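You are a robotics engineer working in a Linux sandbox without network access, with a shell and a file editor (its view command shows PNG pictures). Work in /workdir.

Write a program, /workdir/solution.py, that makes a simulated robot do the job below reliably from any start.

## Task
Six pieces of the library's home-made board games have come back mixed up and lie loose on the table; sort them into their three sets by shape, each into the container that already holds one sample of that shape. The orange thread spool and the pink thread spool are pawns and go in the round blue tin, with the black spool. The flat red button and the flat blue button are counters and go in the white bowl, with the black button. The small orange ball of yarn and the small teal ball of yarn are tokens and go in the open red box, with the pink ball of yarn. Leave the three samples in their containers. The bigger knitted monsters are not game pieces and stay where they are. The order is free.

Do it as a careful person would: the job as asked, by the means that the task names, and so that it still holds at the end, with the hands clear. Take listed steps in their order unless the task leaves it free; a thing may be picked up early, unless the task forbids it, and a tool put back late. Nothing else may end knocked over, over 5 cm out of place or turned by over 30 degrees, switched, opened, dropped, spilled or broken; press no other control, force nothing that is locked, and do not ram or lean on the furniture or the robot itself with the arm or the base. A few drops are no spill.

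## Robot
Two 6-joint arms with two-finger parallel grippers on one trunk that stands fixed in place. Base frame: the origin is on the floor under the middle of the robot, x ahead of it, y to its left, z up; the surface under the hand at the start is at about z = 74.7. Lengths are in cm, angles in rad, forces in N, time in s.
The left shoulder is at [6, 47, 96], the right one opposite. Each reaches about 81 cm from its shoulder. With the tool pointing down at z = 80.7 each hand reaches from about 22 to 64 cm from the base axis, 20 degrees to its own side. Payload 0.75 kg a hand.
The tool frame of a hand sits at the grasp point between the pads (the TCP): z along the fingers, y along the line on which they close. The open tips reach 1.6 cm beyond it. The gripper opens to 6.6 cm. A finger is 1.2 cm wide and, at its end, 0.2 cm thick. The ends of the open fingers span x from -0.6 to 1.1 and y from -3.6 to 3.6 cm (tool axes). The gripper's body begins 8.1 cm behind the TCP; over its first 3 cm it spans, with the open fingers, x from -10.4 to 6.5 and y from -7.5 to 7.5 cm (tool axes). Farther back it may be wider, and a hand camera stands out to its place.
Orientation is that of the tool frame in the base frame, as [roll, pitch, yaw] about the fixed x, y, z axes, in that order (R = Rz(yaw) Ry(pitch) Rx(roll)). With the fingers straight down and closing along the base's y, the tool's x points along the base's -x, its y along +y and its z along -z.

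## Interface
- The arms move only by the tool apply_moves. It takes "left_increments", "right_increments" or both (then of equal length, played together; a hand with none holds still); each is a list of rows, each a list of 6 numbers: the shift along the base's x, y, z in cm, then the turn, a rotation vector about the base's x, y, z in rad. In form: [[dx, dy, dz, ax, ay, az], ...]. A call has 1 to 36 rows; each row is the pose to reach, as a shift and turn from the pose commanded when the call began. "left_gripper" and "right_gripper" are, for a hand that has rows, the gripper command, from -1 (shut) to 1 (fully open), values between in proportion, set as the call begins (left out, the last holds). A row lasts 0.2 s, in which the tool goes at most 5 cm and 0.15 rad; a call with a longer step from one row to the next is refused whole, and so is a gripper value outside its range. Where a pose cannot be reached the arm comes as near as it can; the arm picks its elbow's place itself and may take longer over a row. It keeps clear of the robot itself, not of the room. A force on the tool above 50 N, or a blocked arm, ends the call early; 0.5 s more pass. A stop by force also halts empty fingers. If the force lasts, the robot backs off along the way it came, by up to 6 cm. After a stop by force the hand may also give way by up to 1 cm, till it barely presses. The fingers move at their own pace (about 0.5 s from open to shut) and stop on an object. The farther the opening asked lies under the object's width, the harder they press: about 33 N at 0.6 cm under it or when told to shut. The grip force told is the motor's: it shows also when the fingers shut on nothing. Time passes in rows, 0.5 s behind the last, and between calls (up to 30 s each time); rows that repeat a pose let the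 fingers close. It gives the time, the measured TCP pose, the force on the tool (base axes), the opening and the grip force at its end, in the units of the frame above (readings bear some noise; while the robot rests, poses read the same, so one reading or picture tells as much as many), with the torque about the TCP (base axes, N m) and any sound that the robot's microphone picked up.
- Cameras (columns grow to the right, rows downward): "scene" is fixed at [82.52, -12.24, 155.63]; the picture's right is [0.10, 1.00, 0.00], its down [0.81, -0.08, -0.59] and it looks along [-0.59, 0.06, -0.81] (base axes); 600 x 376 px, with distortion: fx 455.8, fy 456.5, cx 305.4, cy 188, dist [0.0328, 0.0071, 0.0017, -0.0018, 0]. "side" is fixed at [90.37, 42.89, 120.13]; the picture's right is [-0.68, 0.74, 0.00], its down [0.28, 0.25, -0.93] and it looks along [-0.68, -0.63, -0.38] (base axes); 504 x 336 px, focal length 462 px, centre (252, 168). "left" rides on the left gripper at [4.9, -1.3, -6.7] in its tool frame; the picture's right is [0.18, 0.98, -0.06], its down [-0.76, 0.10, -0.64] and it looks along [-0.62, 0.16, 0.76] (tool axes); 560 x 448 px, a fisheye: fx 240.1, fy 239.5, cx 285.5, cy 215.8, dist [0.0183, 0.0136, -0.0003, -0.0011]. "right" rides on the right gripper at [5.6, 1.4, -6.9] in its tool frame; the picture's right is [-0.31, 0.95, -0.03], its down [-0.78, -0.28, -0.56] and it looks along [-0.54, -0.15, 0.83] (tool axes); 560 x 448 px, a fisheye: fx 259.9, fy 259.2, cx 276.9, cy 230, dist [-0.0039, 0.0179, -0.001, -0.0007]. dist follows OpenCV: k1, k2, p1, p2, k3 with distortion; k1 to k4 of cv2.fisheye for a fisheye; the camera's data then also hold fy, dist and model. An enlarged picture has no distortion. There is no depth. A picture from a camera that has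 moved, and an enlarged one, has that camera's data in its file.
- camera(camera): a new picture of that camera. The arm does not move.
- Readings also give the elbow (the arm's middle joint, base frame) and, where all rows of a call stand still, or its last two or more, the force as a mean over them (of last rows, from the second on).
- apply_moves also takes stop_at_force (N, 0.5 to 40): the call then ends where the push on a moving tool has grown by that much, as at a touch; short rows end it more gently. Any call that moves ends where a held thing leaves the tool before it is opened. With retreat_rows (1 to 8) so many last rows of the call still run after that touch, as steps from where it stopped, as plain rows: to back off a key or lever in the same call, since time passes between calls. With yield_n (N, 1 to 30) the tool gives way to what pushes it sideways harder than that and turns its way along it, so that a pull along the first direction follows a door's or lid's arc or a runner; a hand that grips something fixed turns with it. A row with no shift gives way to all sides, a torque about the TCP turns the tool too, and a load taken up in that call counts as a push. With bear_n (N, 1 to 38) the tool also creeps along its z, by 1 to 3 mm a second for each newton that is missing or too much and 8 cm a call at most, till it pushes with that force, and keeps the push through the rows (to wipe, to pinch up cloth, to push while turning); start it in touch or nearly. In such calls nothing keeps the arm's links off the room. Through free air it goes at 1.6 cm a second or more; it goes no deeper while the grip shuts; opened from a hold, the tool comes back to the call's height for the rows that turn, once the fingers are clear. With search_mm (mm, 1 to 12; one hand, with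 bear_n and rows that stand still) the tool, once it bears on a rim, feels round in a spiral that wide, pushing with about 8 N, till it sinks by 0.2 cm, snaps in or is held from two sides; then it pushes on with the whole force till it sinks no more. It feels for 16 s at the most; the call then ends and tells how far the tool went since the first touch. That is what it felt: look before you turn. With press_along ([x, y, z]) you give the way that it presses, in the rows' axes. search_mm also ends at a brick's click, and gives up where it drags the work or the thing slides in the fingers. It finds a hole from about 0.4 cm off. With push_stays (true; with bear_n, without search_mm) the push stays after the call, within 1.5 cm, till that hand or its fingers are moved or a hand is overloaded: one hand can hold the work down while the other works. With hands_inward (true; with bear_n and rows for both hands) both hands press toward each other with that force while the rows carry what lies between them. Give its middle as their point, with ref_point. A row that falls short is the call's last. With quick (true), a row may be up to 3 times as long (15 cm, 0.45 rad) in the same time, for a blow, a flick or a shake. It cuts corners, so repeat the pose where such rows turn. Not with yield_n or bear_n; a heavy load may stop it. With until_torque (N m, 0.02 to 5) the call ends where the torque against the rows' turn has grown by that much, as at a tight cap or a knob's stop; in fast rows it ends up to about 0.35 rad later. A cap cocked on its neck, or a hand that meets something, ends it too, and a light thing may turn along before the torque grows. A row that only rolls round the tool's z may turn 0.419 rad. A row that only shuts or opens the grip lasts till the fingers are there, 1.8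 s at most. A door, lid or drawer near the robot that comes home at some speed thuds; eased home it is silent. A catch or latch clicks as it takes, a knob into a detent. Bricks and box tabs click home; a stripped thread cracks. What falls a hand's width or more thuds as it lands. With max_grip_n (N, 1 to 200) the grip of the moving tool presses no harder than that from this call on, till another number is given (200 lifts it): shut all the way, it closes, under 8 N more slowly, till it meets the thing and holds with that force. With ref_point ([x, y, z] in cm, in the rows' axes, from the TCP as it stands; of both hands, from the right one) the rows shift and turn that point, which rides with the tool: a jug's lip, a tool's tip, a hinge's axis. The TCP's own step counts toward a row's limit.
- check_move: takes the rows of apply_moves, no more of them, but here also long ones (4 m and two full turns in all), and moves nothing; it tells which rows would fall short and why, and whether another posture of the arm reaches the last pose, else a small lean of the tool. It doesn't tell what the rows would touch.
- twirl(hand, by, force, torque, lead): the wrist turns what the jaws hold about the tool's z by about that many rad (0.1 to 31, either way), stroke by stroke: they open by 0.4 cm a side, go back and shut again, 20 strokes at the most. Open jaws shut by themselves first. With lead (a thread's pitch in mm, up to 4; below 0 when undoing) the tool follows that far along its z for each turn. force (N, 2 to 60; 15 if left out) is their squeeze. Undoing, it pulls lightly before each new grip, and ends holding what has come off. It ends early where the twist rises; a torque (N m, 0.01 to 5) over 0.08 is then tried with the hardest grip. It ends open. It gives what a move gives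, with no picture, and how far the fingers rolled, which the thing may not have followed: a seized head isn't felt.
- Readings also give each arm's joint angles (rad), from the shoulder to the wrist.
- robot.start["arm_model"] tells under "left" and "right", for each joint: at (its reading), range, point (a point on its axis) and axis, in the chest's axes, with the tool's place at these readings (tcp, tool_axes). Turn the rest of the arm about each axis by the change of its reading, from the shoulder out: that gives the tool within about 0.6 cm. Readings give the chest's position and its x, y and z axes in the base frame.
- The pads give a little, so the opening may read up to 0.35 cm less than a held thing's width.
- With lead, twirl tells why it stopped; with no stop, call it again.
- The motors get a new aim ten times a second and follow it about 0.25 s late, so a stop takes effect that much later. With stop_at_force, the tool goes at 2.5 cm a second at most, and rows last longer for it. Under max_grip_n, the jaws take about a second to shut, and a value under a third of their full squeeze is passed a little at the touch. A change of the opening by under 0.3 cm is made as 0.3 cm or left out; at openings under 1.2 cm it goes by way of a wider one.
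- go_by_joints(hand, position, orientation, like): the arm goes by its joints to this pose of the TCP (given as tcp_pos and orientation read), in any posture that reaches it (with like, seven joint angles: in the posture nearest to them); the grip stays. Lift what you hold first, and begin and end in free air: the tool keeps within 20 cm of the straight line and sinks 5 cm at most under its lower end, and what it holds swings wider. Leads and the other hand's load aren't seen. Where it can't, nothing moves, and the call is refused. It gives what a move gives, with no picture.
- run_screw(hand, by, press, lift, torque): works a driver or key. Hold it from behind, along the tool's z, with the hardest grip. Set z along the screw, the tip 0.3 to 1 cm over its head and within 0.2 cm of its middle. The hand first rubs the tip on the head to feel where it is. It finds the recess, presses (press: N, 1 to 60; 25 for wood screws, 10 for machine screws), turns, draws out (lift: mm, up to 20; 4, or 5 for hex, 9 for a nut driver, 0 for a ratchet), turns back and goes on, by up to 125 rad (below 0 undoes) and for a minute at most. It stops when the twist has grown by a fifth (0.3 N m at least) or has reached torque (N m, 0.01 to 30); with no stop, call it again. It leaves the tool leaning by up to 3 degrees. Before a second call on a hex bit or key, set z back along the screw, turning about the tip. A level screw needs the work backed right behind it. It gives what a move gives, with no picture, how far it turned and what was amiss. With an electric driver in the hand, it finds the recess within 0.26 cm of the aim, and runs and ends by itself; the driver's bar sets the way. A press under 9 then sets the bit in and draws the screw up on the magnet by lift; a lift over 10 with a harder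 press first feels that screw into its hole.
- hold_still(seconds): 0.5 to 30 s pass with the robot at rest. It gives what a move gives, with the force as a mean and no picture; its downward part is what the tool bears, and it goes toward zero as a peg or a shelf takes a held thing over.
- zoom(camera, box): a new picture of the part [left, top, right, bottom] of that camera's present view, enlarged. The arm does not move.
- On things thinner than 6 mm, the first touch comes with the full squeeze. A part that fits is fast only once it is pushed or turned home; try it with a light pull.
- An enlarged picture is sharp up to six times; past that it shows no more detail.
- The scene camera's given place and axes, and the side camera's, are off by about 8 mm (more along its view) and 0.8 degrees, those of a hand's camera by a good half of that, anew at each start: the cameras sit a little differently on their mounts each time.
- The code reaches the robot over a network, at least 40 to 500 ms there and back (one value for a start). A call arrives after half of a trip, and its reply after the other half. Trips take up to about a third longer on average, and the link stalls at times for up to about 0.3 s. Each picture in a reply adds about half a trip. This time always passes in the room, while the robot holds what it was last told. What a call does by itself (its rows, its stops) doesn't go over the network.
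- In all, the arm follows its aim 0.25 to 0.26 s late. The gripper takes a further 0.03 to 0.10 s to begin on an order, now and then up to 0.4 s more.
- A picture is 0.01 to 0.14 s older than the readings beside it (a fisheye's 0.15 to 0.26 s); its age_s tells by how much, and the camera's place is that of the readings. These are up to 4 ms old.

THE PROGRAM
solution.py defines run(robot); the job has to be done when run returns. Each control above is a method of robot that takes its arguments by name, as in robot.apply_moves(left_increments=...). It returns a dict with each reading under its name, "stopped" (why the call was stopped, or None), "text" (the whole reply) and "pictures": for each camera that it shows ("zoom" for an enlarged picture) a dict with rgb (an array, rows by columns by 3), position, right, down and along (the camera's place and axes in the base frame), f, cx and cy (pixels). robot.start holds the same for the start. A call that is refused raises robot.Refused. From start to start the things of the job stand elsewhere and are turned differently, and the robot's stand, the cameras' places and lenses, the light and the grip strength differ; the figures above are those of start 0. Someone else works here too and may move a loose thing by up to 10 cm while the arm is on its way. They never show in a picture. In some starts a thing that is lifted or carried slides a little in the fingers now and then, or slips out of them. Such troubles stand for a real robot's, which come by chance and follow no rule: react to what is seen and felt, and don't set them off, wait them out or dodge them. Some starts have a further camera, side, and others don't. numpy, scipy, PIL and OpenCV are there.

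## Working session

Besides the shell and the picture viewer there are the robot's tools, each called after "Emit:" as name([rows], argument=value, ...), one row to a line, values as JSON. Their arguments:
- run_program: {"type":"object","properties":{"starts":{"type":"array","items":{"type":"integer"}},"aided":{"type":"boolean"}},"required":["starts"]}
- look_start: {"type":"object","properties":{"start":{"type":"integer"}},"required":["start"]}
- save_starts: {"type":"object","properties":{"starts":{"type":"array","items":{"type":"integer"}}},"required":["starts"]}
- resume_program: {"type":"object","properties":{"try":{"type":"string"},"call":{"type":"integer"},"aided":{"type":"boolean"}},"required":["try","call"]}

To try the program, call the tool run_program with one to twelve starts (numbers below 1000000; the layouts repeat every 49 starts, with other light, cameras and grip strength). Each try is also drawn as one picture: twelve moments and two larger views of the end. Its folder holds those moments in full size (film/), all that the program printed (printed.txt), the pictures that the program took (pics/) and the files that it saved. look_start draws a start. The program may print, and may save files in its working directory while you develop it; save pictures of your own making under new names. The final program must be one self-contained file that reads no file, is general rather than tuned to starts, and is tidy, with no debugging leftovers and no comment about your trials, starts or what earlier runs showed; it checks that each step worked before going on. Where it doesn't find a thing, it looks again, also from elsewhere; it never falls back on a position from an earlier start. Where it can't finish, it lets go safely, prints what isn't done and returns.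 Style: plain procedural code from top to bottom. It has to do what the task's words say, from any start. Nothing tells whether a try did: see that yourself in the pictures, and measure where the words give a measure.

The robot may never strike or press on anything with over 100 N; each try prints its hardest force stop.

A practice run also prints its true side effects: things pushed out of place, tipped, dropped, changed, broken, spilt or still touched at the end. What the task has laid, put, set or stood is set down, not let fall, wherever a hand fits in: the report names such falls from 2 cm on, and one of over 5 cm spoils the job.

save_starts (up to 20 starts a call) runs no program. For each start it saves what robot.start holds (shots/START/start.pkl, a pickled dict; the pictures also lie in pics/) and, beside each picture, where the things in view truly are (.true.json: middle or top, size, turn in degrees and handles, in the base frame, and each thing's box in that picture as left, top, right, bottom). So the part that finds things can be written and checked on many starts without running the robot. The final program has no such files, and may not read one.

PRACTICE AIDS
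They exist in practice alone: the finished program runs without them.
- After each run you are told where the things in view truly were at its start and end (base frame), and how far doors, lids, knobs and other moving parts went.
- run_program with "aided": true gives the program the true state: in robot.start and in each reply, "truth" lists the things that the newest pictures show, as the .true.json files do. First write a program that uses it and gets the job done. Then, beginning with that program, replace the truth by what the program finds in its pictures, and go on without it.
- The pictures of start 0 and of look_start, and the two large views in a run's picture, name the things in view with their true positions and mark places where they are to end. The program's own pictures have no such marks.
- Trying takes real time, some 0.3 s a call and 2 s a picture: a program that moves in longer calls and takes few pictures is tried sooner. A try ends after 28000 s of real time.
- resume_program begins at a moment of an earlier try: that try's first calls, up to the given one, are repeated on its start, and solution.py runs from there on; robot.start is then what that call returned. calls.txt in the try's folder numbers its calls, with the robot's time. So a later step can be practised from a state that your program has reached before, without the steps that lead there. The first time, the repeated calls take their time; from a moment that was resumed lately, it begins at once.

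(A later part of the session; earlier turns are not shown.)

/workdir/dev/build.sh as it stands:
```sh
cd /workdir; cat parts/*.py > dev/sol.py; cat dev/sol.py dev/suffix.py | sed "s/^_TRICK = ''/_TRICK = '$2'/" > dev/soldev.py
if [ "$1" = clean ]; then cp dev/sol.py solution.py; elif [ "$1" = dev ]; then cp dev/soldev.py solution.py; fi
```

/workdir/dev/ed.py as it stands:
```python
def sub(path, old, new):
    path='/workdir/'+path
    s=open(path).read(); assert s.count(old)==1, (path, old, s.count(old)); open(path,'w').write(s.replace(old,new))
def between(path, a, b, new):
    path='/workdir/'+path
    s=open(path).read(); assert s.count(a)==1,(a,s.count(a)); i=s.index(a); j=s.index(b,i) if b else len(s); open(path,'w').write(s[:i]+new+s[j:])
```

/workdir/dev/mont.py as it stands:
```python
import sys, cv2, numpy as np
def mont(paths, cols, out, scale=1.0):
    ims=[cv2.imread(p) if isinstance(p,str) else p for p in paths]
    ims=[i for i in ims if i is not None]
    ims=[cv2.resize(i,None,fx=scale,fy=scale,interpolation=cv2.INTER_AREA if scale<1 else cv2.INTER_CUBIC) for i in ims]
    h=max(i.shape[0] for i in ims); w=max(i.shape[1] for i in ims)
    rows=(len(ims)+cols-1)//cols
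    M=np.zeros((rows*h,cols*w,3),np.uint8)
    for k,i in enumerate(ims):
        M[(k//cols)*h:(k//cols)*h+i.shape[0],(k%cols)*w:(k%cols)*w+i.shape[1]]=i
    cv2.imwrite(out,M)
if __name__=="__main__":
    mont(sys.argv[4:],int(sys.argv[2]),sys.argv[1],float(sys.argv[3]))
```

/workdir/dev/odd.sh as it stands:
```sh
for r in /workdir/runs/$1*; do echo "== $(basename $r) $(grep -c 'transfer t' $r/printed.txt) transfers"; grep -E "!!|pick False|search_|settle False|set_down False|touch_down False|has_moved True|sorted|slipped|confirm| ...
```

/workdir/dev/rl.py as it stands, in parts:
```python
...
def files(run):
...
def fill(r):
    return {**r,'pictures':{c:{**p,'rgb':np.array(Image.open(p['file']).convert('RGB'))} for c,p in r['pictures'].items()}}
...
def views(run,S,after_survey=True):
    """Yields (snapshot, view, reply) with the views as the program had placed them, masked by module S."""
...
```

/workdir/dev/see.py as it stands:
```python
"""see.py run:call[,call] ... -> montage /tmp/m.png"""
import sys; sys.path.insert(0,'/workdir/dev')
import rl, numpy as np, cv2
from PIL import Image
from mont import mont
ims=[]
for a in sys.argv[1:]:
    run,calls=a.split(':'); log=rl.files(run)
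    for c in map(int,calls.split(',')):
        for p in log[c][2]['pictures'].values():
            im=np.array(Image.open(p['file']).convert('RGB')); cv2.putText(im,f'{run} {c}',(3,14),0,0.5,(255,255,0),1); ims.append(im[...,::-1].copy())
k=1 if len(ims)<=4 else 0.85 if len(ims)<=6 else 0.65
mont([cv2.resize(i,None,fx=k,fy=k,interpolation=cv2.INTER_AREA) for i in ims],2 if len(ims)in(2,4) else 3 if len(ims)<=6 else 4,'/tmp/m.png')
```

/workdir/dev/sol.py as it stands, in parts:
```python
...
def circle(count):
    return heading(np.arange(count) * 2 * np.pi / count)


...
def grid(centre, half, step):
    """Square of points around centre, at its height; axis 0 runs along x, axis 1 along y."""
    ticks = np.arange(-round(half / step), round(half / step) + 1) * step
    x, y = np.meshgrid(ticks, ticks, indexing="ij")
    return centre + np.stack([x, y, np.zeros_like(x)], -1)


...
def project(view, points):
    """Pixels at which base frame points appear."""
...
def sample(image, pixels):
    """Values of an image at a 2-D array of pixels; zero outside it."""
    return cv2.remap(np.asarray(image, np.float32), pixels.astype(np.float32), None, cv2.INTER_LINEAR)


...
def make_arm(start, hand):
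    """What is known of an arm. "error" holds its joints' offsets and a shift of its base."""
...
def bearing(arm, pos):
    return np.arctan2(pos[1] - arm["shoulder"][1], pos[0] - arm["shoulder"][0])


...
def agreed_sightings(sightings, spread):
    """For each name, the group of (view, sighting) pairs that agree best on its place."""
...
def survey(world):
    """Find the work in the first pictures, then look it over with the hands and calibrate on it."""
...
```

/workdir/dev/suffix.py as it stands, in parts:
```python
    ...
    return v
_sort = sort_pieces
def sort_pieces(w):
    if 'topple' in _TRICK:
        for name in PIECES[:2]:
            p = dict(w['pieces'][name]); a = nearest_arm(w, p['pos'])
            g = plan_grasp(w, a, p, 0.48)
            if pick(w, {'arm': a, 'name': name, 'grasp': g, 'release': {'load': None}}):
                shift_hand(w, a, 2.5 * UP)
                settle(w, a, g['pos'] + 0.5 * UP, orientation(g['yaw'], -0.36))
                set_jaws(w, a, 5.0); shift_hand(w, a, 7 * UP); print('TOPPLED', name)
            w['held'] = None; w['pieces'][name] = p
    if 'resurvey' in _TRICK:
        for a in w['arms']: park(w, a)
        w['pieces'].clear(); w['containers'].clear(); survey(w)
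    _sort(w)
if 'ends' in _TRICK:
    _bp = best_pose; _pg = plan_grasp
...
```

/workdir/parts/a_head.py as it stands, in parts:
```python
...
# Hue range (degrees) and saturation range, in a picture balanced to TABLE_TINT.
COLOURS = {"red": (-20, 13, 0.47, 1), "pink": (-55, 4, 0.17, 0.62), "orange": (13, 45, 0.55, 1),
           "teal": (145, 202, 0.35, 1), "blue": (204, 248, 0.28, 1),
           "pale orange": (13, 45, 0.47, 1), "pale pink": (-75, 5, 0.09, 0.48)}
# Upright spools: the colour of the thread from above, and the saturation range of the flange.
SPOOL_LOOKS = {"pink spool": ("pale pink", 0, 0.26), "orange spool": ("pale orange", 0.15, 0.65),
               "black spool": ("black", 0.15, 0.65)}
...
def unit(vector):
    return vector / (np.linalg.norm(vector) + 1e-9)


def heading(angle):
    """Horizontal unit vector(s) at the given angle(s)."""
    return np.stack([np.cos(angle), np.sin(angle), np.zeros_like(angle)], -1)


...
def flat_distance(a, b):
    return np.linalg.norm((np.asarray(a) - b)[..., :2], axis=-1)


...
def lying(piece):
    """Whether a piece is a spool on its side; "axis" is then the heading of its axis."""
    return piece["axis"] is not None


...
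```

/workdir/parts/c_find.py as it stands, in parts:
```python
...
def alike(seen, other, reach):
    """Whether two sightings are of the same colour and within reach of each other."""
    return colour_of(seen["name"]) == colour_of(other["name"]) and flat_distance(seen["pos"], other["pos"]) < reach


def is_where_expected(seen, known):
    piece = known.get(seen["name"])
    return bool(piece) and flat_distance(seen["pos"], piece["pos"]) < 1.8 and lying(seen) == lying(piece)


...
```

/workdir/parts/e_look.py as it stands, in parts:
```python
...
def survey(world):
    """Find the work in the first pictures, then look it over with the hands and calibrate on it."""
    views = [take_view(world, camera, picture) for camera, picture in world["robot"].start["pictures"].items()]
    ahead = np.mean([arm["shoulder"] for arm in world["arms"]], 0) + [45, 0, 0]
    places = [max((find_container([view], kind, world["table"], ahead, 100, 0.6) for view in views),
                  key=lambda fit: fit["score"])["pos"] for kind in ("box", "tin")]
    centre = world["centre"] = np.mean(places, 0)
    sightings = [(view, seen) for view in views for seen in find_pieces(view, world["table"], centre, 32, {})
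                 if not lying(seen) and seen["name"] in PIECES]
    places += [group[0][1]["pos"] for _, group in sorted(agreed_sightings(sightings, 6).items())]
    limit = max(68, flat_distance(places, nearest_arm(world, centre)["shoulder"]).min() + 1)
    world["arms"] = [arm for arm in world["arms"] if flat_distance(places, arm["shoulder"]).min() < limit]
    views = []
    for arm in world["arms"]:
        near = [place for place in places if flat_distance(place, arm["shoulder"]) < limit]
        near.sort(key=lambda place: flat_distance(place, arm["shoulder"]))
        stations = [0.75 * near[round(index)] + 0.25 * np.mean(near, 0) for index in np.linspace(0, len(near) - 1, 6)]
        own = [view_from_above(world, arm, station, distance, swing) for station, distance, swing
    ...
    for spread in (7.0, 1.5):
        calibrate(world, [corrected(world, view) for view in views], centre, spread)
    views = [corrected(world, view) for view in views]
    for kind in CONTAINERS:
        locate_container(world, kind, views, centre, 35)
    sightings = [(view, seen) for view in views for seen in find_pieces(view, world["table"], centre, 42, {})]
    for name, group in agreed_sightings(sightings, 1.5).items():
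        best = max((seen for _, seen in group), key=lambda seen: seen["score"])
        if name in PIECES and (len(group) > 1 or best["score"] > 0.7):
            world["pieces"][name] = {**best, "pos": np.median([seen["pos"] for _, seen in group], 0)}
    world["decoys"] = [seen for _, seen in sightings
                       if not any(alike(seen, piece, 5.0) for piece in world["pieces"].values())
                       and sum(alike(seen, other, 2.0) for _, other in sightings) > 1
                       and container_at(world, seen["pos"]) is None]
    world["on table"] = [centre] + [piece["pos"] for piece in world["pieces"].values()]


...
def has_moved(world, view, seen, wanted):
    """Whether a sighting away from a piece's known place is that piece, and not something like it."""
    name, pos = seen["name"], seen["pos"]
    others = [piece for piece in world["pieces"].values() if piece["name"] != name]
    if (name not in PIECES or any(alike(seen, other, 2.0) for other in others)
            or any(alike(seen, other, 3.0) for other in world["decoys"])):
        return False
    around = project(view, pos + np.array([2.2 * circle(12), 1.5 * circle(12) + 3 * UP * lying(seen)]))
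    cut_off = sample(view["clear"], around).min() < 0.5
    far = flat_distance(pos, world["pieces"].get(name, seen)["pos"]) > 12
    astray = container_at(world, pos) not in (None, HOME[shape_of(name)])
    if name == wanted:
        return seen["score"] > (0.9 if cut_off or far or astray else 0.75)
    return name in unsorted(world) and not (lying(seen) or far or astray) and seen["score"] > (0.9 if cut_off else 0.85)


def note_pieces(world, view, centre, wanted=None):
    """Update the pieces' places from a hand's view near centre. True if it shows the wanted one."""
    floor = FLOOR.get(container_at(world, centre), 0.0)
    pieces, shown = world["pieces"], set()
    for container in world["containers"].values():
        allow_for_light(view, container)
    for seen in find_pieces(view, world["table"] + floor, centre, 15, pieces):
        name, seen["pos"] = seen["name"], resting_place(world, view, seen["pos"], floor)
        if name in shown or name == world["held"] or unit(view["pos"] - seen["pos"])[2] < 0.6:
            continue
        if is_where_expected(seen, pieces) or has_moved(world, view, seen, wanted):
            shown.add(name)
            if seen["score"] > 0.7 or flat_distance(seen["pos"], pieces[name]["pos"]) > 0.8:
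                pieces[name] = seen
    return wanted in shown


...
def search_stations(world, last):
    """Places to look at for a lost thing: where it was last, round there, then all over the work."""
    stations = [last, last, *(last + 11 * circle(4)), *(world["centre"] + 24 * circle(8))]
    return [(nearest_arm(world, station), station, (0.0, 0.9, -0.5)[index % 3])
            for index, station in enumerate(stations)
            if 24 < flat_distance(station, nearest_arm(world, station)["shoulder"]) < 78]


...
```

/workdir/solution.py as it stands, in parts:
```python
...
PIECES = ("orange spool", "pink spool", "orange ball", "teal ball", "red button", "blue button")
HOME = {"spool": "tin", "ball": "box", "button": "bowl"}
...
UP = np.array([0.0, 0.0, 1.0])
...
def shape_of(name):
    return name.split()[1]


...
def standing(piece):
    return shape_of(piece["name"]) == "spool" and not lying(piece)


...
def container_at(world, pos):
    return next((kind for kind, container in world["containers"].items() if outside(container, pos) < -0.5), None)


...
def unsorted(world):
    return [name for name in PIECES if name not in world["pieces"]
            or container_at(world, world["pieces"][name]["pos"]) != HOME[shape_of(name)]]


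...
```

View /tmp/m.png

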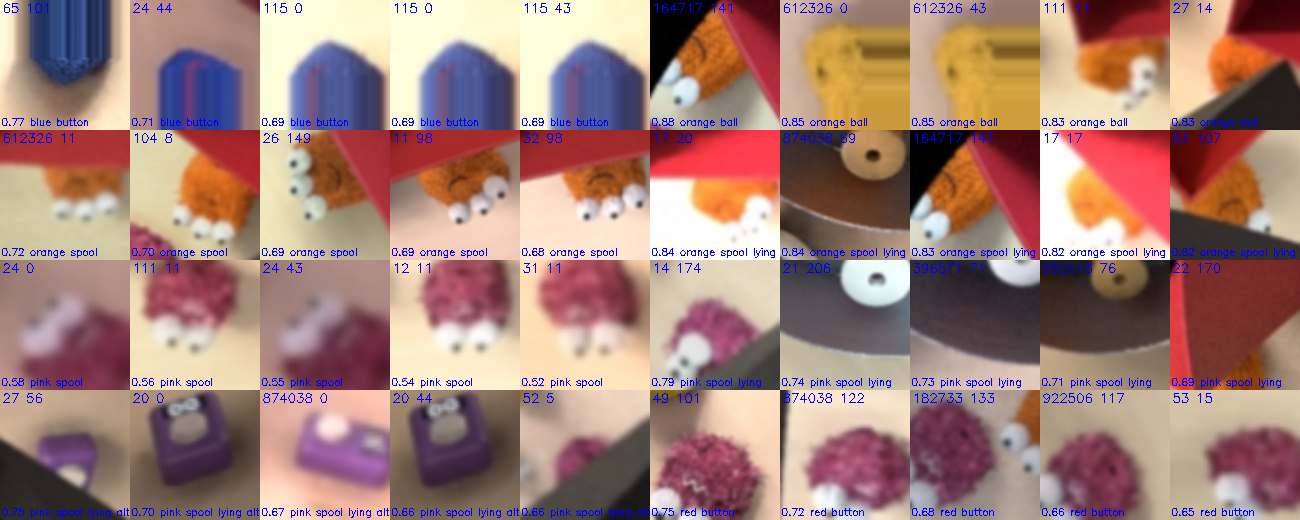

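```bash
cd /workdir && python - <<'EOF'
import sys; sys.path.insert(0,'dev')
from ed import *
sub('parts/a_head.py','''COLOURS = {"red": (-20, 13, 0.47, 1), "pink": (-55, 4, 0.17, 0.62), "orange": (13, 45, 0.55, 1),
           "teal": (145, 202, 0.35, 1), "blue": (204, 248, 0.28, 1),
           "pale orange": (13, 45, 0.47, 1), "pale pink": (-75, 5, 0.09, 0.48)}
''','''COLOURS = {"red": (-20, 13, 0.47, 1), "pink": (-70, 5, 0.1, 0.5), "orange": (13, 45, 0.55, 1),
           "pale orange": (13, 45, 0.47, 1), "teal": (145, 202, 0.35, 1), "blue": (204, 248, 0.28, 1)}
''')
sub('parts/a_head.py','("pale pink", 0','("pink", 0')
EOF
sh dev/build.sh
cat > dev/t_survey.py <<'EOF'
"""Replays surveys on the logged pictures with the present code; keeps the sightings."""
import sys,glob,os; sys.path.insert(0,'/workdir/dev')
import rl, sol as S, numpy as np, cv2, pickle
cv2.setNumThreads(1)
class R:
    class Refused(Exception): pass
    def __init__(s,run):
        s.log=rl.files(run); s.start=rl.fill(s.log[0][2]); s.cams=[i for i,l in enumerate(s.log) if l[0]=='camera']
    def apply_moves(s,**k):
        i=s.cams[0]
        while s.log[i][0]!='apply_moves': i-=1
        return s.log[i][2]
    def camera(s,camera): return rl.fill(s.log[s.cams.pop(0)][2])
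out={}; ag=S.agreed_sightings; calls=[]
def spy(sightings,spread):
    calls.append([({'camera':v['camera'],'pos':v['pos']},x) for v,x in sightings]); return ag(sightings,spread)
S.agreed_sightings=spy; S.travel=lambda w,a,*x,**k: w.update(reading=w['robot'].apply_moves())
for d in sorted(sum([glob.glob('/workdir/runs/%s*'%a) for a in sys.argv[1:]],[])):
    run=os.path.basename(d)
    if not os.path.exists(d+'/snap.pkl'): continue
    robot=R(run); start=robot.start; calls.clear()
    w={"robot": robot, "reading": start, "table": S.TABLE_GUESS,"arms": [S.make_arm(start, hand) for hand in ("right", "left")],
       "fixed": {c: np.zeros(6) for c in ("scene", "side") if c in start["pictures"]},"containers": {}, "pieces": {}, "held": None}
    try: S.survey(w)
    except Exception as e: print(run,repr(e)); continue
    first=next(s for s in pickle.load(open(d+'/snap.pkl','rb')) if s['containers'])
    out[run]=dict(first=calls[0],last=calls[-1],pieces=w['pieces'],table=w['table'],old=first,decoys=w['decoys'])
pickle.dump(out,open('/tmp/sv_%s.pkl'%sys.argv[1],'wb'))
EOF
time (python dev/t_survey.py 009 012 013 & python dev/t_survey.py 014 015 016; wait)
cat > /tmp/s.py <<'EOF'
import sys; sys.path.insert(0,'/workdir/dev')
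import pickle,numpy as np,sol as S
np.set_printoptions(precision=2,suppress=True,linewidth=220)
R={**pickle.load(open('/tmp/sv_009.pkl','rb')),**pickle.load(open('/tmp/sv_014.pkl','rb'))}
R['016_start396871']['old']['pieces']['orange spool']['pos']=np.array([36.8,27.7,77])
print(len(R),'table change',np.percentile([r['table']-r['old']['table'] for r in R.values()],[0,50,100]))
for n in S.PIECES:
    T=[];F=[];d=[];first=0
    for run,r in R.items():
        p=r['old']['pieces'][n]['pos']; d.append(S.flat_distance(r['pieces'][n]['pos'],p) if n in r['pieces'] else 99)
        first+=any(x['name']==n and not S.lying(x) and S.flat_distance(x['pos'],p)<8 for _,x in r['first'])
        t=sorted([x['score'] for _,x in r['last'] if x['name']==n and not S.lying(x) and S.flat_distance(x['pos'],p)<1.5])[::-1]+[0]
        T.append((t[0],np.median(t[:-1] or [0]),len(t)-1,run))
        g=S.agreed_sightings([q for q in r['last'] if q[1]['name']==n and S.flat_distance(q[1]['pos'],p)>5],1.5).get(n)
        if g: f=[x['score'] for _,x in g]; F.append((max(f),np.median(f),len(f),S.lying(g[0][1]),min(S.flat_distance(g[0][1]['pos'],q['pos']) for q in r['pieces'].values())<5))
    print(n,'in first pictures',first,'shift max %.2f'%max(d)); print('  true ',['%.2f/%.2f/%d %s'%t for t in sorted(T)[:5]]); print('  false',['%.2f/%.2f/%d L%d near%d'%t for t in sorted(F)[::-1][:9]])
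EOF
python /tmp/s.py
```

```text
47 table change [-0.11  0.    0.16]
orange spool in first pictures 46 shift max 50.82
  true  ['0.00/0.00/0 016_start396871', '0.90/0.88/2 009_start11', '0.93/0.92/3 016_start754128', '0.95/0.94/5 015_start576634', '0.95/0.89/7 009_start17']
  false ['0.89/0.89/1 L1 near1', '0.87/0.81/4 L1 near0', '0.85/0.72/2 L1 near0', '0.82/0.67/6 L1 near0', '0.82/0.82/1 L1 near1', '0.81/0.62/3 L1 near0', '0.81/0.71/4 L1 near0', '0.81/0.78/4 L1 near0', '0.80/0.80/1 L1 near1']
pink spool in first pictures 47 shift max 0.31
  true  ['0.90/0.81/4 015_start852016', '0.93/0.86/4 015_start252802', '0.94/0.93/9 016_start396871', '0.95/0.91/9 015_start576634', '0.96/0.87/6 009_start18']
  false ['0.89/0.89/1 L1 near1', '0.87/0.87/1 L1 near0', '0.85/0.85/1 L1 near0', '0.85/0.85/1 L1 near0', '0.84/0.84/1 L1 near0', '0.84/0.84/1 L1 near0', '0.83/0.83/1 L1 near0', '0.81/0.81/1 L1 near0', '0.78/0.78/1 L1 near0']
orange ball in first pictures 47 shift max 0.30
  true  ['0.98/0.94/9 015_start576634', '0.98/0.98/5 009_start11', '0.99/0.98/7 009_start19', '0.99/0.98/8 015_start852016', '0.99/0.98/10 012_start117']
  false ['0.89/0.87/2 L0 near1', '0.87/0.87/1 L0 near0', '0.86/0.71/2 L0 near0', '0.85/0.77/4 L0 near1', '0.84/0.84/1 L0 near0', '0.83/0.68/3 L0 near0', '0.83/0.78/2 L0 near1', '0.83/0.59/5 L0 near0', '0.82/0.57/3 L0 near0']
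teal ball in first pictures 47 shift max 0.34
  true  ['1.00/0.99/6 009_start11', '1.00/0.99/11 012_start99', '1.00/0.98/12 012_start117', '1.00/0.98/13 013_start22', '1.00/0.98/5 015_start252802']
  false []
red button in first pictures 46 shift max 0.32
  true  ['0.76/0.62/3 016_start597913', '0.78/0.64/7 009_start17', '0.79/0.78/3 009_start11', '0.81/0.79/3 015_start252802', '0.82/0.68/4 015_start852016']
  false ['0.74/0.74/1 L0 near0', '0.69/0.69/1 L0 near0', '0.66/0.66/1 L0 near1', '0.65/0.65/1 L0 near0', '0.64/0.64/1 L0 near0', '0.62/0.62/1 L0 near0', '0.62/0.62/1 L0 near0', '0.61/0.58/2 L0 near0', '0.60/0.60/1 L0 near0']
blue button in first pictures 47 shift max 0.32
  true  ['0.80/0.75/8 009_start14', '0.82/0.69/6 009_start17', '0.83/0.74/12 012_start112', '0.83/0.73/12 014_start25', '0.83/0.67/10 014_start28']
  false ['0.76/0.76/1 L0 near0', '0.74/0.74/1 L0 near0', '0.71/0.71/1 L0 near0', '0.69/0.69/1 L0 near0', '0.69/0.69/1 L0 near0', '0.69/0.67/2 L0 near0', '0.68/0.68/1 L0 near0', '0.68/0.68/1 L0 near0', '0.68/0.68/1 L0 near0']
real	9m12.757s
user	17m32.838s
sys	0m20.366s
```

```bash
cd /workdir && python dev/t_sp.py 016_start396871 36.8 27.7 44; cat >> /tmp/s.py <<'EOF'
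print('steep only')
for n in S.PIECES:
    T=[];F=[]
    for run,r in R.items():
        p=r['old']['pieces'][n]['pos']; L=[x for v,x in r['last'] if S.unit(v['pos']-x['pos'])[2]>0.6 and x['name']==n]
        if not any(x['name']==n and not S.lying(x) and S.flat_distance(x['pos'],p)<8 for _,x in r['first']): print('not in first',run,n,p)
        T.append(max([x['score'] for x in L if not S.lying(x) and S.flat_distance(x['pos'],p)<1.5],default=0))
        F.append(max([x['score'] for x in L if S.flat_distance(x['pos'],p)>5],default=0))
    print(n,np.sort(T)[:6],np.sort(F)[::-1][:6])
EOF
python /tmp/s.py | sed -n '/steep only/,$p'; python dev/see.py 016_start396871:25,28,31,34,37,40
```

```text
0 scene d 105 slope 0.89 dots 1 []
0 right d 55 slope 1.36 dots 0 []
0 left d 35 slope 0.33 dots 2 [('orange spool', array([37.28, 27.85]), 0.71), ('black spool', array([37.27, 27.82]), 0.0), ('pink spool', array([42.75, 21.75]), 0.0), ('orange spool', array([42.75, 21.75]), 0.0), ('black spool', array([42.75, 21.75]), 0.0)]
0 side d 106 slope 2.54 dots 0 []
5 right d 61 slope 1.93 dots 0 []
8 right d 51 slope 2.42 dots 1 [('pink spool', array([42.75, 21.75]), 0.0)]
11 right d 53 slope 1.60 dots 0 []
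14 right d 44 slope 1.76 dots 0 []
17 right d 48 slope 1.30 dots 0 []
20 right d 37 slope 1.38 dots 0 []
25 left d 33 slope 0.54 dots 1 [('pink spool', array([42.75, 21.75]), 0.0), ('orange spool', array([42.75, 21.75]), 0.0), ('black spool', array([42.75, 21.75]), 0.0)]
37 left d 37 slope 0.72 dots 0 []
43 scene d 105 slope 0.89 dots 1 []
44 side d 106 slope 2.54 dots 1 []
steep only
not in first 015_start852016 orange spool [ 57.09 -34.72  77.77]
orange spool [0.   0.87 0.9  0.93 0.94 0.95] [0.89 0.87 0.82 0.81 0.8  0.79]
pink spool [0.9  0.9  0.93 0.94 0.95 0.95] [0.89 0.87 0.81 0.79 0.78 0.77]
orange ball [0.98 0.98 0.99 0.99 0.99 0.99] [0.93 0.89 0.86 0.84 0.82 0.82]
teal ball [1. 1. 1. 1. 1. 1.] [0 0 0 0 0 0]
not in first 015_start252802 red button [ 25.29 -72.03  75.9 ]
red button [0.76 0.78 0.79 0.81 0.82 0.82] [0.66 0.64 0.62 0.59 0.56 0.55]
blue button [0.8  0.82 0.83 0.83 0.83 0.84] [0.71 0.69 0.68 0.68 0.68 0.64]
```

View /tmp/m.png

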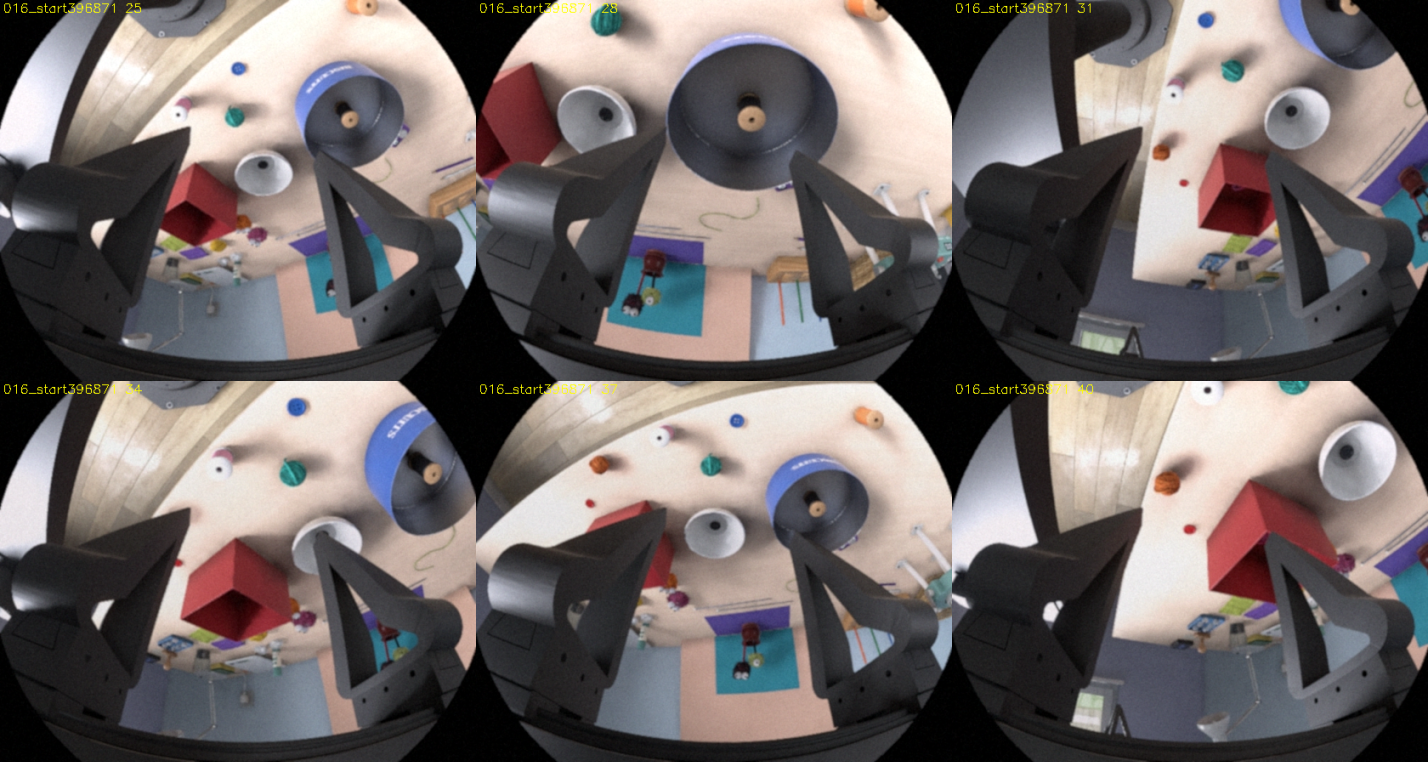

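```bash
cd /workdir && python - <<'EOF'
import sys; sys.path.insert(0,'dev')
import rl, sol as S, numpy as np, cv2
from sol import *
np.set_printoptions(precision=2,suppress=True,linewidth=220)
for s,view,r in rl.views('016_start396871',S,False):
    if s['call']!=37: continue
    step=0.35/3; points=grid(np.array([36.8,27.7,79.2]),3,step); pixels=project(view,points)
    value = cv2.GaussianBlur(sample(view["value"], pixels), (0, 0), 1.3); size=int(0.75/step)+1
    kernel = cv2.circle(np.zeros((2 * size + 1, 2 * size + 1), np.uint8), (size, size), size, 1)
    darkest, lightest = cv2.erode(value, kernel), cv2.dilate(value, kernel)
    clear = cv2.erode(sample(view["clear"], pixels), kernel) > 0.5
    smooth = cv2.GaussianBlur(value, (0, 0), 1.8); lowest = smooth == cv2.erode(smooth, np.ones((7, 7)))
    for i in zip(*np.nonzero(lowest)): print(points[i],value[i],darkest[i],lightest[i],clear[i])
    cv2.imwrite('/tmp/m.png',cv2.resize(np.hstack([value,sample(view['clear'],pixels)])*255,None,fx=6,fy=6,interpolation=0))
    break
EOF
```

```text
[33.77 30.73 79.2 ] 0.005892948 0.14494169 0.5332071 False
[34.12 27.12 79.2 ] 0.98515856 0.9853601 0.99609154 False
[34.35 25.95 79.2 ] 0.9829311 0.9833954 0.99663645 False
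[35.4  27.23 79.2 ] 0.97875625 0.9758417 0.9966269 False
[35.98 24.67 79.2 ] 0.9003596 0.9079269 0.97680813 True
[35.98 29.68 79.2 ] 0.978384 0.97939795 0.9924506 False
[37.73 27.82 79.2 ] 0.582437 0.7575654 0.9050615 False
[37.85 24.67 79.2 ] 0.82351077 0.8407297 0.96746206 True
[38.67 28.52 79.2 ] 0.7090848 0.7321502 0.8552047 True
[39.83 24.67 79.2 ] 0.9634531 0.96797746 0.97513413 True[ WARN:0@0.663] global loadsave.cpp:1063 imwrite_ Unsupported depth image for selected encoder is fallbacked to CV_8U.
```

View /tmp/m.png

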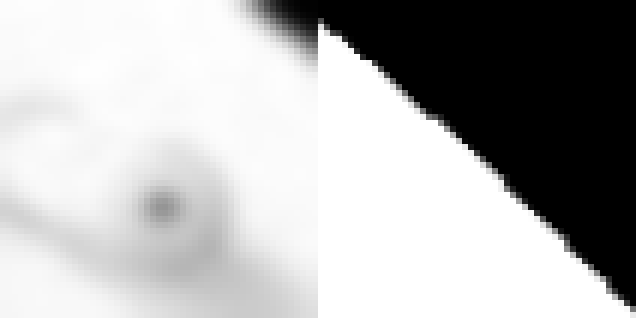

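```bash
cd /workdir && python - <<'EOF'
import sys; sys.path.insert(0,'dev')
from ed import *
f='parts/e_look.py'
sub('parts/c_find.py','''def is_where_expected(''','''def beyond_doubt(seen):
    """Whether a sighting fits better than a partly hidden monster of the same colour would."""
    return seen["score"] > (0.78 if standing(seen) else 0.87 if lying(seen) else 0.9)


def is_where_expected(''')
sub(f,'''        if name in PIECES and (len(group) > 1 or best["score"] > 0.7):
''','''        if name in PIECES and (beyond_doubt(best) or (shape_of(name) == "button" and len(group) > 1)):
''')
between(f,'''    if (name not in PIECES or any(alike(seen, other, 2.0)''','''

def note_pieces''','''    decoy = any(alike(seen, other, 3.0) for other in world["decoys"])
    if name not in PIECES or any(alike(seen, other, 2.0) for other in others) or (decoy and name in world["pieces"]):
        return False
    around = project(view, pos + np.array([2.2 * circle(12), 1.5 * circle(12) + 3 * UP * lying(seen)]))
    cut_off = sample(view["clear"], around).min() < 0.5
    far = flat_distance(pos, world["pieces"].get(name, seen)["pos"]) > 12
    suspect = decoy or far or container_at(world, pos) not in (None, HOME[shape_of(name)])
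    if name == wanted:
        return beyond_doubt(seen) if cut_off or suspect else seen["score"] > 0.75
    return name in unsorted(world) and not (lying(seen) or suspect) and seen["score"] > (0.9 if cut_off else 0.85)
''')
sub('dev/suffix.py','''_sort = sort_pieces
def sort_pieces(w):
    if 'topple' in _TRICK:''','''_survey = survey
def survey(w):
    _survey(w)
    if 'forget' in _TRICK:
        for name in PIECES:
            if name in w['pieces']:
                p = w['pieces'].pop(name)
                if 'button' not in name: w['decoys'].append(p)
    if 'topple' in _TRICK:''')
sub('dev/suffix.py','''w['containers'].clear(); survey(w)
    _sort(w)
''','''w['containers'].clear(); _survey(w)
''')
EOF
sh dev/build.sh dev forget; sed -n '/^def has_moved/,/^def note_pieces/p' solution.py
```

```text
def has_moved(world, view, seen, wanted):
    """Whether a sighting away from a piece's known place is that piece, and not something like it."""
    name, pos = seen["name"], seen["pos"]
    others = [piece for piece in world["pieces"].values() if piece["name"] != name]
    decoy = any(alike(seen, other, 3.0) for other in world["decoys"])
    if name not in PIECES or any(alike(seen, other, 2.0) for other in others) or (decoy and name in world["pieces"]):
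        return False
    around = project(view, pos + np.array([2.2 * circle(12), 1.5 * circle(12) + 3 * UP * lying(seen)]))
    cut_off = sample(view["clear"], around).min() < 0.5
    far = flat_distance(pos, world["pieces"].get(name, seen)["pos"]) > 12
    suspect = decoy or far or container_at(world, pos) not in (None, HOME[shape_of(name)])
    if name == wanted:
        return beyond_doubt(seen) if cut_off or suspect else seen["score"] > 0.75
    return name in unsorted(world) and not (lying(seen) or suspect) and seen["score"] > (0.9 if cut_off else 0.85)


def note_pieces(world, view, centre, wanted=None):
```

Emit:
run_program(starts=[396871,852016,47535,922506], aided=true)

```text
start 396871: the program ran to its end; ended at 516 s after 308 calls; force stops 0; side effects: none; picture: runs/017_start396871/film.png
truly, at the start (base frame, cm): thread spool middle [36.8, 27.7, 77.6], turned -175.0 degrees; biscuit tin middle [50.3, 17.9, 79.0], turned -92.0 degrees; thread spool middle [33.2, -1.8, 77.6], turned 102.0 degrees; button middle [39.0, -22.0, 75.7], turned 108.0 degrees; bead bowl middle [51.8, -0.1, 77.7], turned -92.0 degrees; button middle [34.9, 8.4, 75.7], turned 157.0 degrees; yarn oddment middle [33.2, -14.1, 76.9]; gift box middle [49.3, -17.1, 80.4], turned -92.0 degrees; yarn oddment middle [40.4, 2.9, 76.9]; thread spool middle [50.3, 17.9, 78.0], turned -92.0 degrees; yarn oddment middle [49.3, -17.1, 77.1]; row counter button middle [60.9, 26.4, 77.9], slid to -0.0 (shut 0.0, open 0.4); row counter middle [61.4, 25.6, 76.6], turned -150.0 degrees; button middle [51.8, -0.1, 76.4], turned -92.0 degrees; eyeless monster topper middle [58.3, -29.3, 77.1], turned -90.0 degrees; knitting mill crank middle [69.5, 42.5, 92.3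], turned to 0.0 degrees (shut 0.0, open 360.0)
truly, at the end (base frame, cm): thread spool middle [53.9, 16.0, 78.0], turned -151.0 degrees; biscuit tin middle [50.3, 17.9, 79.0], turned -92.0 degrees; thread spool middle [47.9, 14.2, 78.0], turned 43.0 degrees; button middle [52.0, 0.1, 77.2], turned 152.0 degrees; bead bowl middle [51.8, -0.1, 77.7], turned -92.0 degrees; button middle [51.9, -0.2, 76.8], turned 164.0 degrees; yarn oddment middle [52.8, -17.1, 77.2]; gift box middle [49.3, -17.1, 80.4], turned -92.0 degrees; yarn oddment middle [49.2, -12.9, 77.1]; counter reset button middle [62.0, 52.0, 91.8], slid to -0.0 (shut 0.0, open 0.4); knitted eye middle [56.0, -54.8, 76.9], turned -91.0 degrees; knitted eye middle [55.9, -58.7, 76.9], turned -41.0 degrees; knitting mill crank middle [69.5, 42.5, 92.3], turned to 0.0 degrees (shut 0.0, open 360.0); knitted eye middle [55.8, -62.6, 76.9], turned 9.0 degrees; knitted eye middle [59.8, -54.8, 77.0], turned 59.0 degrees; eye tray middle [57.8, -58.7, 76.2], turned -91.0 degrees
truly, parts that move: row counter button slides from 0 (shut) to 4 (open) mm: -0 at the start, -0 to -0 on the way, -0 at the end; knitting mill crank turns from 0 (shut) to 360 (open) degrees: 0 at the start, 0 to 0 on the way, 0 at the end; counter reset button slides from 0 (shut) to 4 (open) mm: -0 at the start, -0 to -0 on the way, -0 at the end; needle ring turns from 0 (shut) to 360 (open) degrees: 0 at the start, 0 to 0 on the way, 0 at the end

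start 852016: the program ran to its end; ended at 422 s after 284 calls; force stops 0; side effects: none; picture: runs/017_start852016/film.png
truly, at the start (base frame, cm): thread spool middle [57.1, -34.9, 78.0], turned -4.0 degrees; biscuit tin middle [63.8, -52.8, 79.0], turned -130.0 degrees; thread spool middle [38.8, -57.9, 78.0], turned 155.0 degrees; button middle [27.8, -73.7, 76.0], turned 170.0 degrees; bead bowl middle [53.9, -67.9, 78.0], turned -130.0 degrees; button middle [48.0, -52.4, 76.0], turned 67.0 degrees; yarn oddment middle [42.0, -65.8, 77.3]; gift box middle [41.5, -79.7, 80.6], turned -130.0 degrees; yarn oddment middle [48.0, -60.8, 77.3]
truly, at the end (base frame, cm): thread spool middle [68.1, -52.8, 78.3], turned 11.0 degrees; biscuit tin middle [63.8, -52.8, 79.0], turned -130.0 degrees; thread spool middle [60.3, -52.8, 78.3], turned 172.0 degrees; button middle [54.0, -67.9, 77.1], turned -170.0 degrees; bead bowl middle [53.9, -67.9, 78.0], turned -130.0 degrees; button middle [54.0, -67.9, 77.5], turned -19.0 degrees; yarn oddment middle [44.5, -82.2, 77.5]; gift box middle [41.5, -79.7, 80.6], turned -130.0 degrees; yarn oddment middle [38.3, -83.1, 77.5]; thread spool middle [63.8, -52.8, 78.3], turned -130.0 degrees; yarn oddment middle [41.5, -79.7, 77.5]
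truly, parts that move: row counter button slides from 0 (shut) to 4 (open) mm: -0 at the start, -0 to -0 on the way, -0 at the end; knitting mill crank turns from 0 (shut) to 360 (open) degrees: 0 at the start, 0 to 0 on the way, 0 at the end; needle ring turns from 0 (shut) to 360 (open) degrees: 0 at the start, 0 to 0 on the way, 0 at the end

start 47535: the program ran to its end; ended at 543 s after 357 calls; force stops 0; side effects: none; picture: runs/017_start47535/film.png
truly, at the start (base frame, cm): thread spool middle [37.0, 31.2, 76.3], turned -174.0 degrees; biscuit tin middle [50.4, 24.1, 77.3], turned -88.0 degrees; thread spool middle [43.5, 0.1, 76.3], turned 170.0 degrees; button middle [39.7, -18.6, 74.3], turned -162.0 degrees; bead bowl middle [53.1, 6.2, 76.2], turned -88.0 degrees; button middle [39.2, 6.9, 74.3], turned -157.0 degrees; yarn oddment middle [40.7, -8.6, 75.6]; gift box middle [51.7, -10.9, 78.6], turned -88.0 degrees; yarn oddment middle [36.6, 14.2, 75.6]; thread spool middle [50.4, 24.1, 76.6], turned -88.0 degrees; yarn oddment middle [51.7, -10.9, 75.7]; button middle [53.1, 6.2, 75.0], turned -88.0 degrees; three-eyed monster topper middle [65.4, -16.6, 76.2], turned -70.0 degrees; eyeless monster topper middle [63.4, -25.4, 75.7], turned -76.0 degrees; row counter button middle [71.2, 28.4, 76.5], slid to -0.0 (shut 0.0, open 0.4); yarn strand middle [71.6, 21.4, 74.2]
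truly, at the end (base frame, cm): thread spool middle [53.8, 22.1, 76.6], turned -139.0 degrees; biscuit tin middle [50.4, 24.1, 77.3], turned -88.0 degrees; thread spool middle [47.5, 21.5, 76.6], turned 87.0 degrees; button middle [52.7, 6.4, 75.7], turned -92.0 degrees; bead bowl middle [53.1, 6.2, 76.2], turned -88.0 degrees; button middle [53.1, 6.1, 75.4], turned -150.0 degrees; yarn oddment middle [55.3, -11.2, 75.7]; gift box middle [51.7, -10.9, 78.6], turned -88.0 degrees; yarn oddment middle [51.3, -7.7, 75.7]; counter reset button middle [60.0, 58.9, 90.4], slid to -0.0 (shut 0.0, open 0.4); knitting mill crank middle [68.0, 49.9, 90.9], turned to 0.0 degrees (shut 0.0, open 360.0); knitted eye middle [58.6, -49.2, 75.5], turned -57.0 degrees; knitted eye middle [60.6, -52.3, 75.4], turned -7.0 degrees; knitted eye middle [62.0, -46.9, 75.5], turned 93.0 degrees; thread spool middle [50.4, 24.1, 76.6], turned -88.0 degrees; needle ring middle [67.6, 61.3, 89.2], turned to 0.0 degrees (shut 0.0, open 360.0)
truly, parts that move: row counter button slides from 0 (shut) to 4 (open) mm: -0 at the start, -0 to -0 on the way, -0 at the end; counter reset button slides from 0 (shut) to 4 (open) mm: -0 at the start, -0 to -0 on the way, -0 at the end; knitting mill crank turns from 0 (shut) to 360 (open) degrees: 0 at the start, 0 to 0 on the way, 0 at the end; needle ring turns from 0 (shut) to 360 (open) degrees: 0 at the start, 0 to 0 on the way, 0 at the end

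start 922506: the program ran to its end; ended at 509 s after 307 calls; force stops 0; side effects: none; picture: runs/017_start922506/film.png
truly, at the start (base frame, cm): thread spool middle [33.5, 11.1, 77.8], turned 123.0 degrees; biscuit tin middle [50.8, 14.6, 78.9], turned -95.0 degrees; thread spool middle [32.9, -20.2, 77.8], turned -107.0 degrees; button middle [35.3, -16.6, 75.8], turned 73.0 degrees; bead bowl middle [51.3, -3.5, 77.9], turned -95.0 degrees; button middle [37.0, -0.6, 75.8], turned 68.0 degrees; yarn oddment middle [42.4, -8.7, 77.1]; gift box middle [47.9, -20.3, 80.2], turned -95.0 degrees; yarn oddment middle [33.7, 3.6, 77.1]; thread spool middle [50.8, 14.6, 78.1], turned -95.0 degrees; yarn oddment middle [47.9, -20.3, 77.3]; button middle [51.3, -3.5, 76.6], turned -95.0 degrees; three-eyed monster topper middle [60.4, -21.1, 77.7], turned -84.0 degrees; eyeless monster topper middle [55.8, -33.6, 77.2], turned -54.0 degrees; row counter button middle [63.6, 22.5, 78.1], slid to -0.0 (shut 0.0, open 0.4); row counter middle [64.2, 21.7, 76.8], turned -144.0 degrees
truly, at the end (base frame, cm): thread spool middle [54.3, 12.6, 78.1], turned 98.0 degrees; biscuit tin middle [50.8, 14.6, 78.9], turned -95.0 degrees; thread spool middle [51.8, 18.2, 78.1], turned 39.0 degrees; button middle [51.2, -3.7, 77.3], turned 110.0 degrees; bead bowl middle [51.3, -3.5, 77.9], turned -95.0 degrees; button middle [51.4, -3.2, 77.0], turned 41.0 degrees; yarn oddment middle [51.1, -21.0, 77.4]; gift box middle [47.9, -20.3, 80.2], turned -95.0 degrees; yarn oddment middle [48.0, -17.0, 77.3]; counter reset button middle [64.5, 47.9, 92.0], slid to -0.0 (shut 0.0, open 0.4); knitted eye middle [55.3, -57.2, 77.1], turned -95.0 degrees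; knitted square middle [57.7, -47.7, 76.0], its own corners [[54.2, -42.0, 76.1], [54.1, -52.1, 75.9], [60.9, -53.2, 75.9], [61.1, -43.2, 76.0]], 100% lying open; knitted eye middle [55.0, -61.5, 77.1], turned -45.0 degrees; eyeless monster topper middle [55.8, -33.6, 77.2], turned -54.0 degrees; knitted eye middle [59.2, -57.6, 77.0], turned 55.0 degrees; knitted eye middle [54.6, -65.8, 77.1], turned 5.0 degrees
truly, parts that move: row counter button slides from 0 (shut) to 4 (open) mm: -0 at the start, -0 to -0 on the way, -0 at the end; counter reset button slides from 0 (shut) to 4 (open) mm: -0 at the start, -0 to -0 on the way, -0 at the end; knitting mill crank turns from 0 (shut) to 360 (open) degrees: 0 at the start, 0 to 0 on the way, 0 at the end; needle ring turns from 0 (shut) to 360 (open) degrees: 0 at the start, 0 to 0 on the way, 0 at the end
```

```bash
cd /workdir && sh dev/odd.sh 017; grep -h "; " runs/017_start396871/printed.txt
```

```text
== 017_start396871 6 transfers
#44 search_piece orange spool [49.5   0.02 75.  ]
  #63 has_moved True blue button [34.88  8.46 75.2 ] 0.86 None
  #66 has_moved True red button [ 38.77 -21.91  75.2 ] 0.94 None
  #77 has_moved True orange spool [36.89 27.75 77.12] 0.97 None
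  #77 search_piece True
#77 search_piece pink spool [49.5   0.02 75.  ]
  #98 has_moved True pink spool [33.17 -1.87 77.22] 0.89 None
  #98 search_piece True
#98 search_piece orange ball [49.5   0.02 75.  ]
  #139 has_moved True orange ball [ 33.08 -14.12  76.47] 0.99 None
  #139 search_piece True
#139 search_piece teal ball [49.5   0.02 75.  ]
  #142 has_moved True teal ball [40.25  2.97 76.47] 1.00 None
  #142 search_piece True
All six pieces are sorted.
== 017_start47535 8 transfers
#44 search_piece orange spool [50.7   8.09 75.  ]
  #50 has_moved True blue button [39.01  6.52 74.05] 0.91 None
  #72 has_moved True orange spool [36.91 30.99 76.13] 0.95 None
  #72 search_piece True
#72 search_piece pink spool [50.7   8.09 75.  ]
  #75 has_moved True pink spool [43.25 -0.37 75.88] 0.95 None
  #75 search_piece True
#75 search_piece orange ball [50.7   8.09 75.  ]
  #90 has_moved True orange ball [40.33 -8.81 75.33] 0.97 None
  #90 search_piece True
#90 search_piece teal ball [50.7   8.09 75.  ]
  #96 has_moved True teal ball [36.43 13.91 75.33] 1.00 None
  #96 search_piece True
#96 search_piece red button [50.7   8.09 75.  ]
  #141 search_piece False
#148 search_piece orange spool [36.79 31.   76.13]
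  #151 has_moved True orange spool [43.61 31.94 76.08] 0.92 None
  #151 search_piece True
  #151 pick False width 6.59 at [36.28 33.04 90.59]
  #210 has_moved True red button [ 39.43 -18.86  74.05] 0.91 None
All six pieces are sorted.
== 017_start852016 8 transfers
#22 search_piece orange spool [ 54.   -65.69  75.  ]
  #34 has_moved True blue button [ 48.   -52.24  75.83] 0.91 None
  #46 has_moved True orange spool [ 57.11 -34.71  77.85] 0.94 None
  #46 search_piece True
#46 search_piece pink spool [ 54.   -65.69  75.  ]
  #76 has_moved True pink spool [ 38.92 -57.84  77.65] 0.95 None
  #76 search_piece True
#76 search_piece orange ball [ 54.   -65.69  75.  ]
  #88 has_moved True orange ball [ 41.87 -65.61  77.1 ] 1.00 None
  #88 search_piece True
#88 search_piece teal ball [ 54.   -65.69  75.  ]
  #91 has_moved True teal ball [ 47.89 -60.6   77.1 ] 1.00 None
  #91 search_piece True
#91 search_piece red button [ 54.   -65.69  75.  ]
  #124 has_moved True red button [ 27.76 -73.49  75.83] 0.90 None
  #124 search_piece True
  #252 has_moved True blue button [ 43.26 -57.52  75.83] 0.99 None
  #252 pick False width 4.56 at [ 47.75 -51.93  78.87]
  #256 has_moved True blue button [ 41.7  -59.41  75.83] 0.89 None
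  #256 pick False width 4.56 at [ 43.49 -57.85  84.  ]
All six pieces are sorted.
== 017_start922506 8 transfers
#44 search_piece orange spool [48.9  -3.61 75.  ]
  #58 has_moved True blue button [37.12 -0.28 75.57] 0.87 None
  #63 has_moved True orange spool [33.58 11.44 77.55] 0.97 None
  #63 search_piece True
#63 search_piece pink spool [48.9  -3.61 75.  ]
  #104 has_moved True pink spool [ 33.14 -19.98  77.5 ] 0.96 None
  #104 has_moved True red button [ 35.54 -16.32  75.57] 0.91 None
  #104 search_piece True
#104 search_piece orange ball [48.9  -3.61 75.  ]
  #107 has_moved True orange ball [42.5  -8.4  76.85] 1.00 None
  #107 search_piece True
#107 search_piece teal ball [48.9  -3.61 75.  ]
  #113 has_moved True teal ball [33.71  3.99 76.85] 0.91 None
  #113 search_piece True
  #118 has_moved True orange spool [40.28  8.95 77.5 ] 0.98 None
  #118 pick False width 5.30 at [33.42 10.93 84.66]
  #257 !! left OOR: row 22 (row 22: the arm is stretched; short by 0.4 cm and 0.035 rad)
All six pieces are sorted.
   teal ball[40.28  2.83 76.47] 1.00; red button[ 38.83 -22.01  75.2 ] 0.95; orange ball[ 33.05 -14.1   76.47] 1.00; orange spool[36.9  27.73 77.17] 0.95; blue button[34.89  8.41 75.2 ] 0.91; pink spool[33.17 -1.85 77.17] 0.97
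```

```bash
cd /workdir && python - <<'EOF'
import sys; sys.path.insert(0,'dev')
from ed import *
f='parts/e_look.py'
sub(f,'''    stations = [last, last, *(last + 11 * circle(4)), *(world["centre"] + 24 * circle(8))]
''','''    centre = world["centre"]
    near_side = [centre - 30 * heading(bearing(arm, centre)) for arm in world["arms"]]
    stations = [last, last, *(last + 11 * circle(4)), *near_side, *(centre + 24 * circle(8))]
''')
EOF
sh dev/build.sh dev "topple resurvey"
```

```text
(no output)
```

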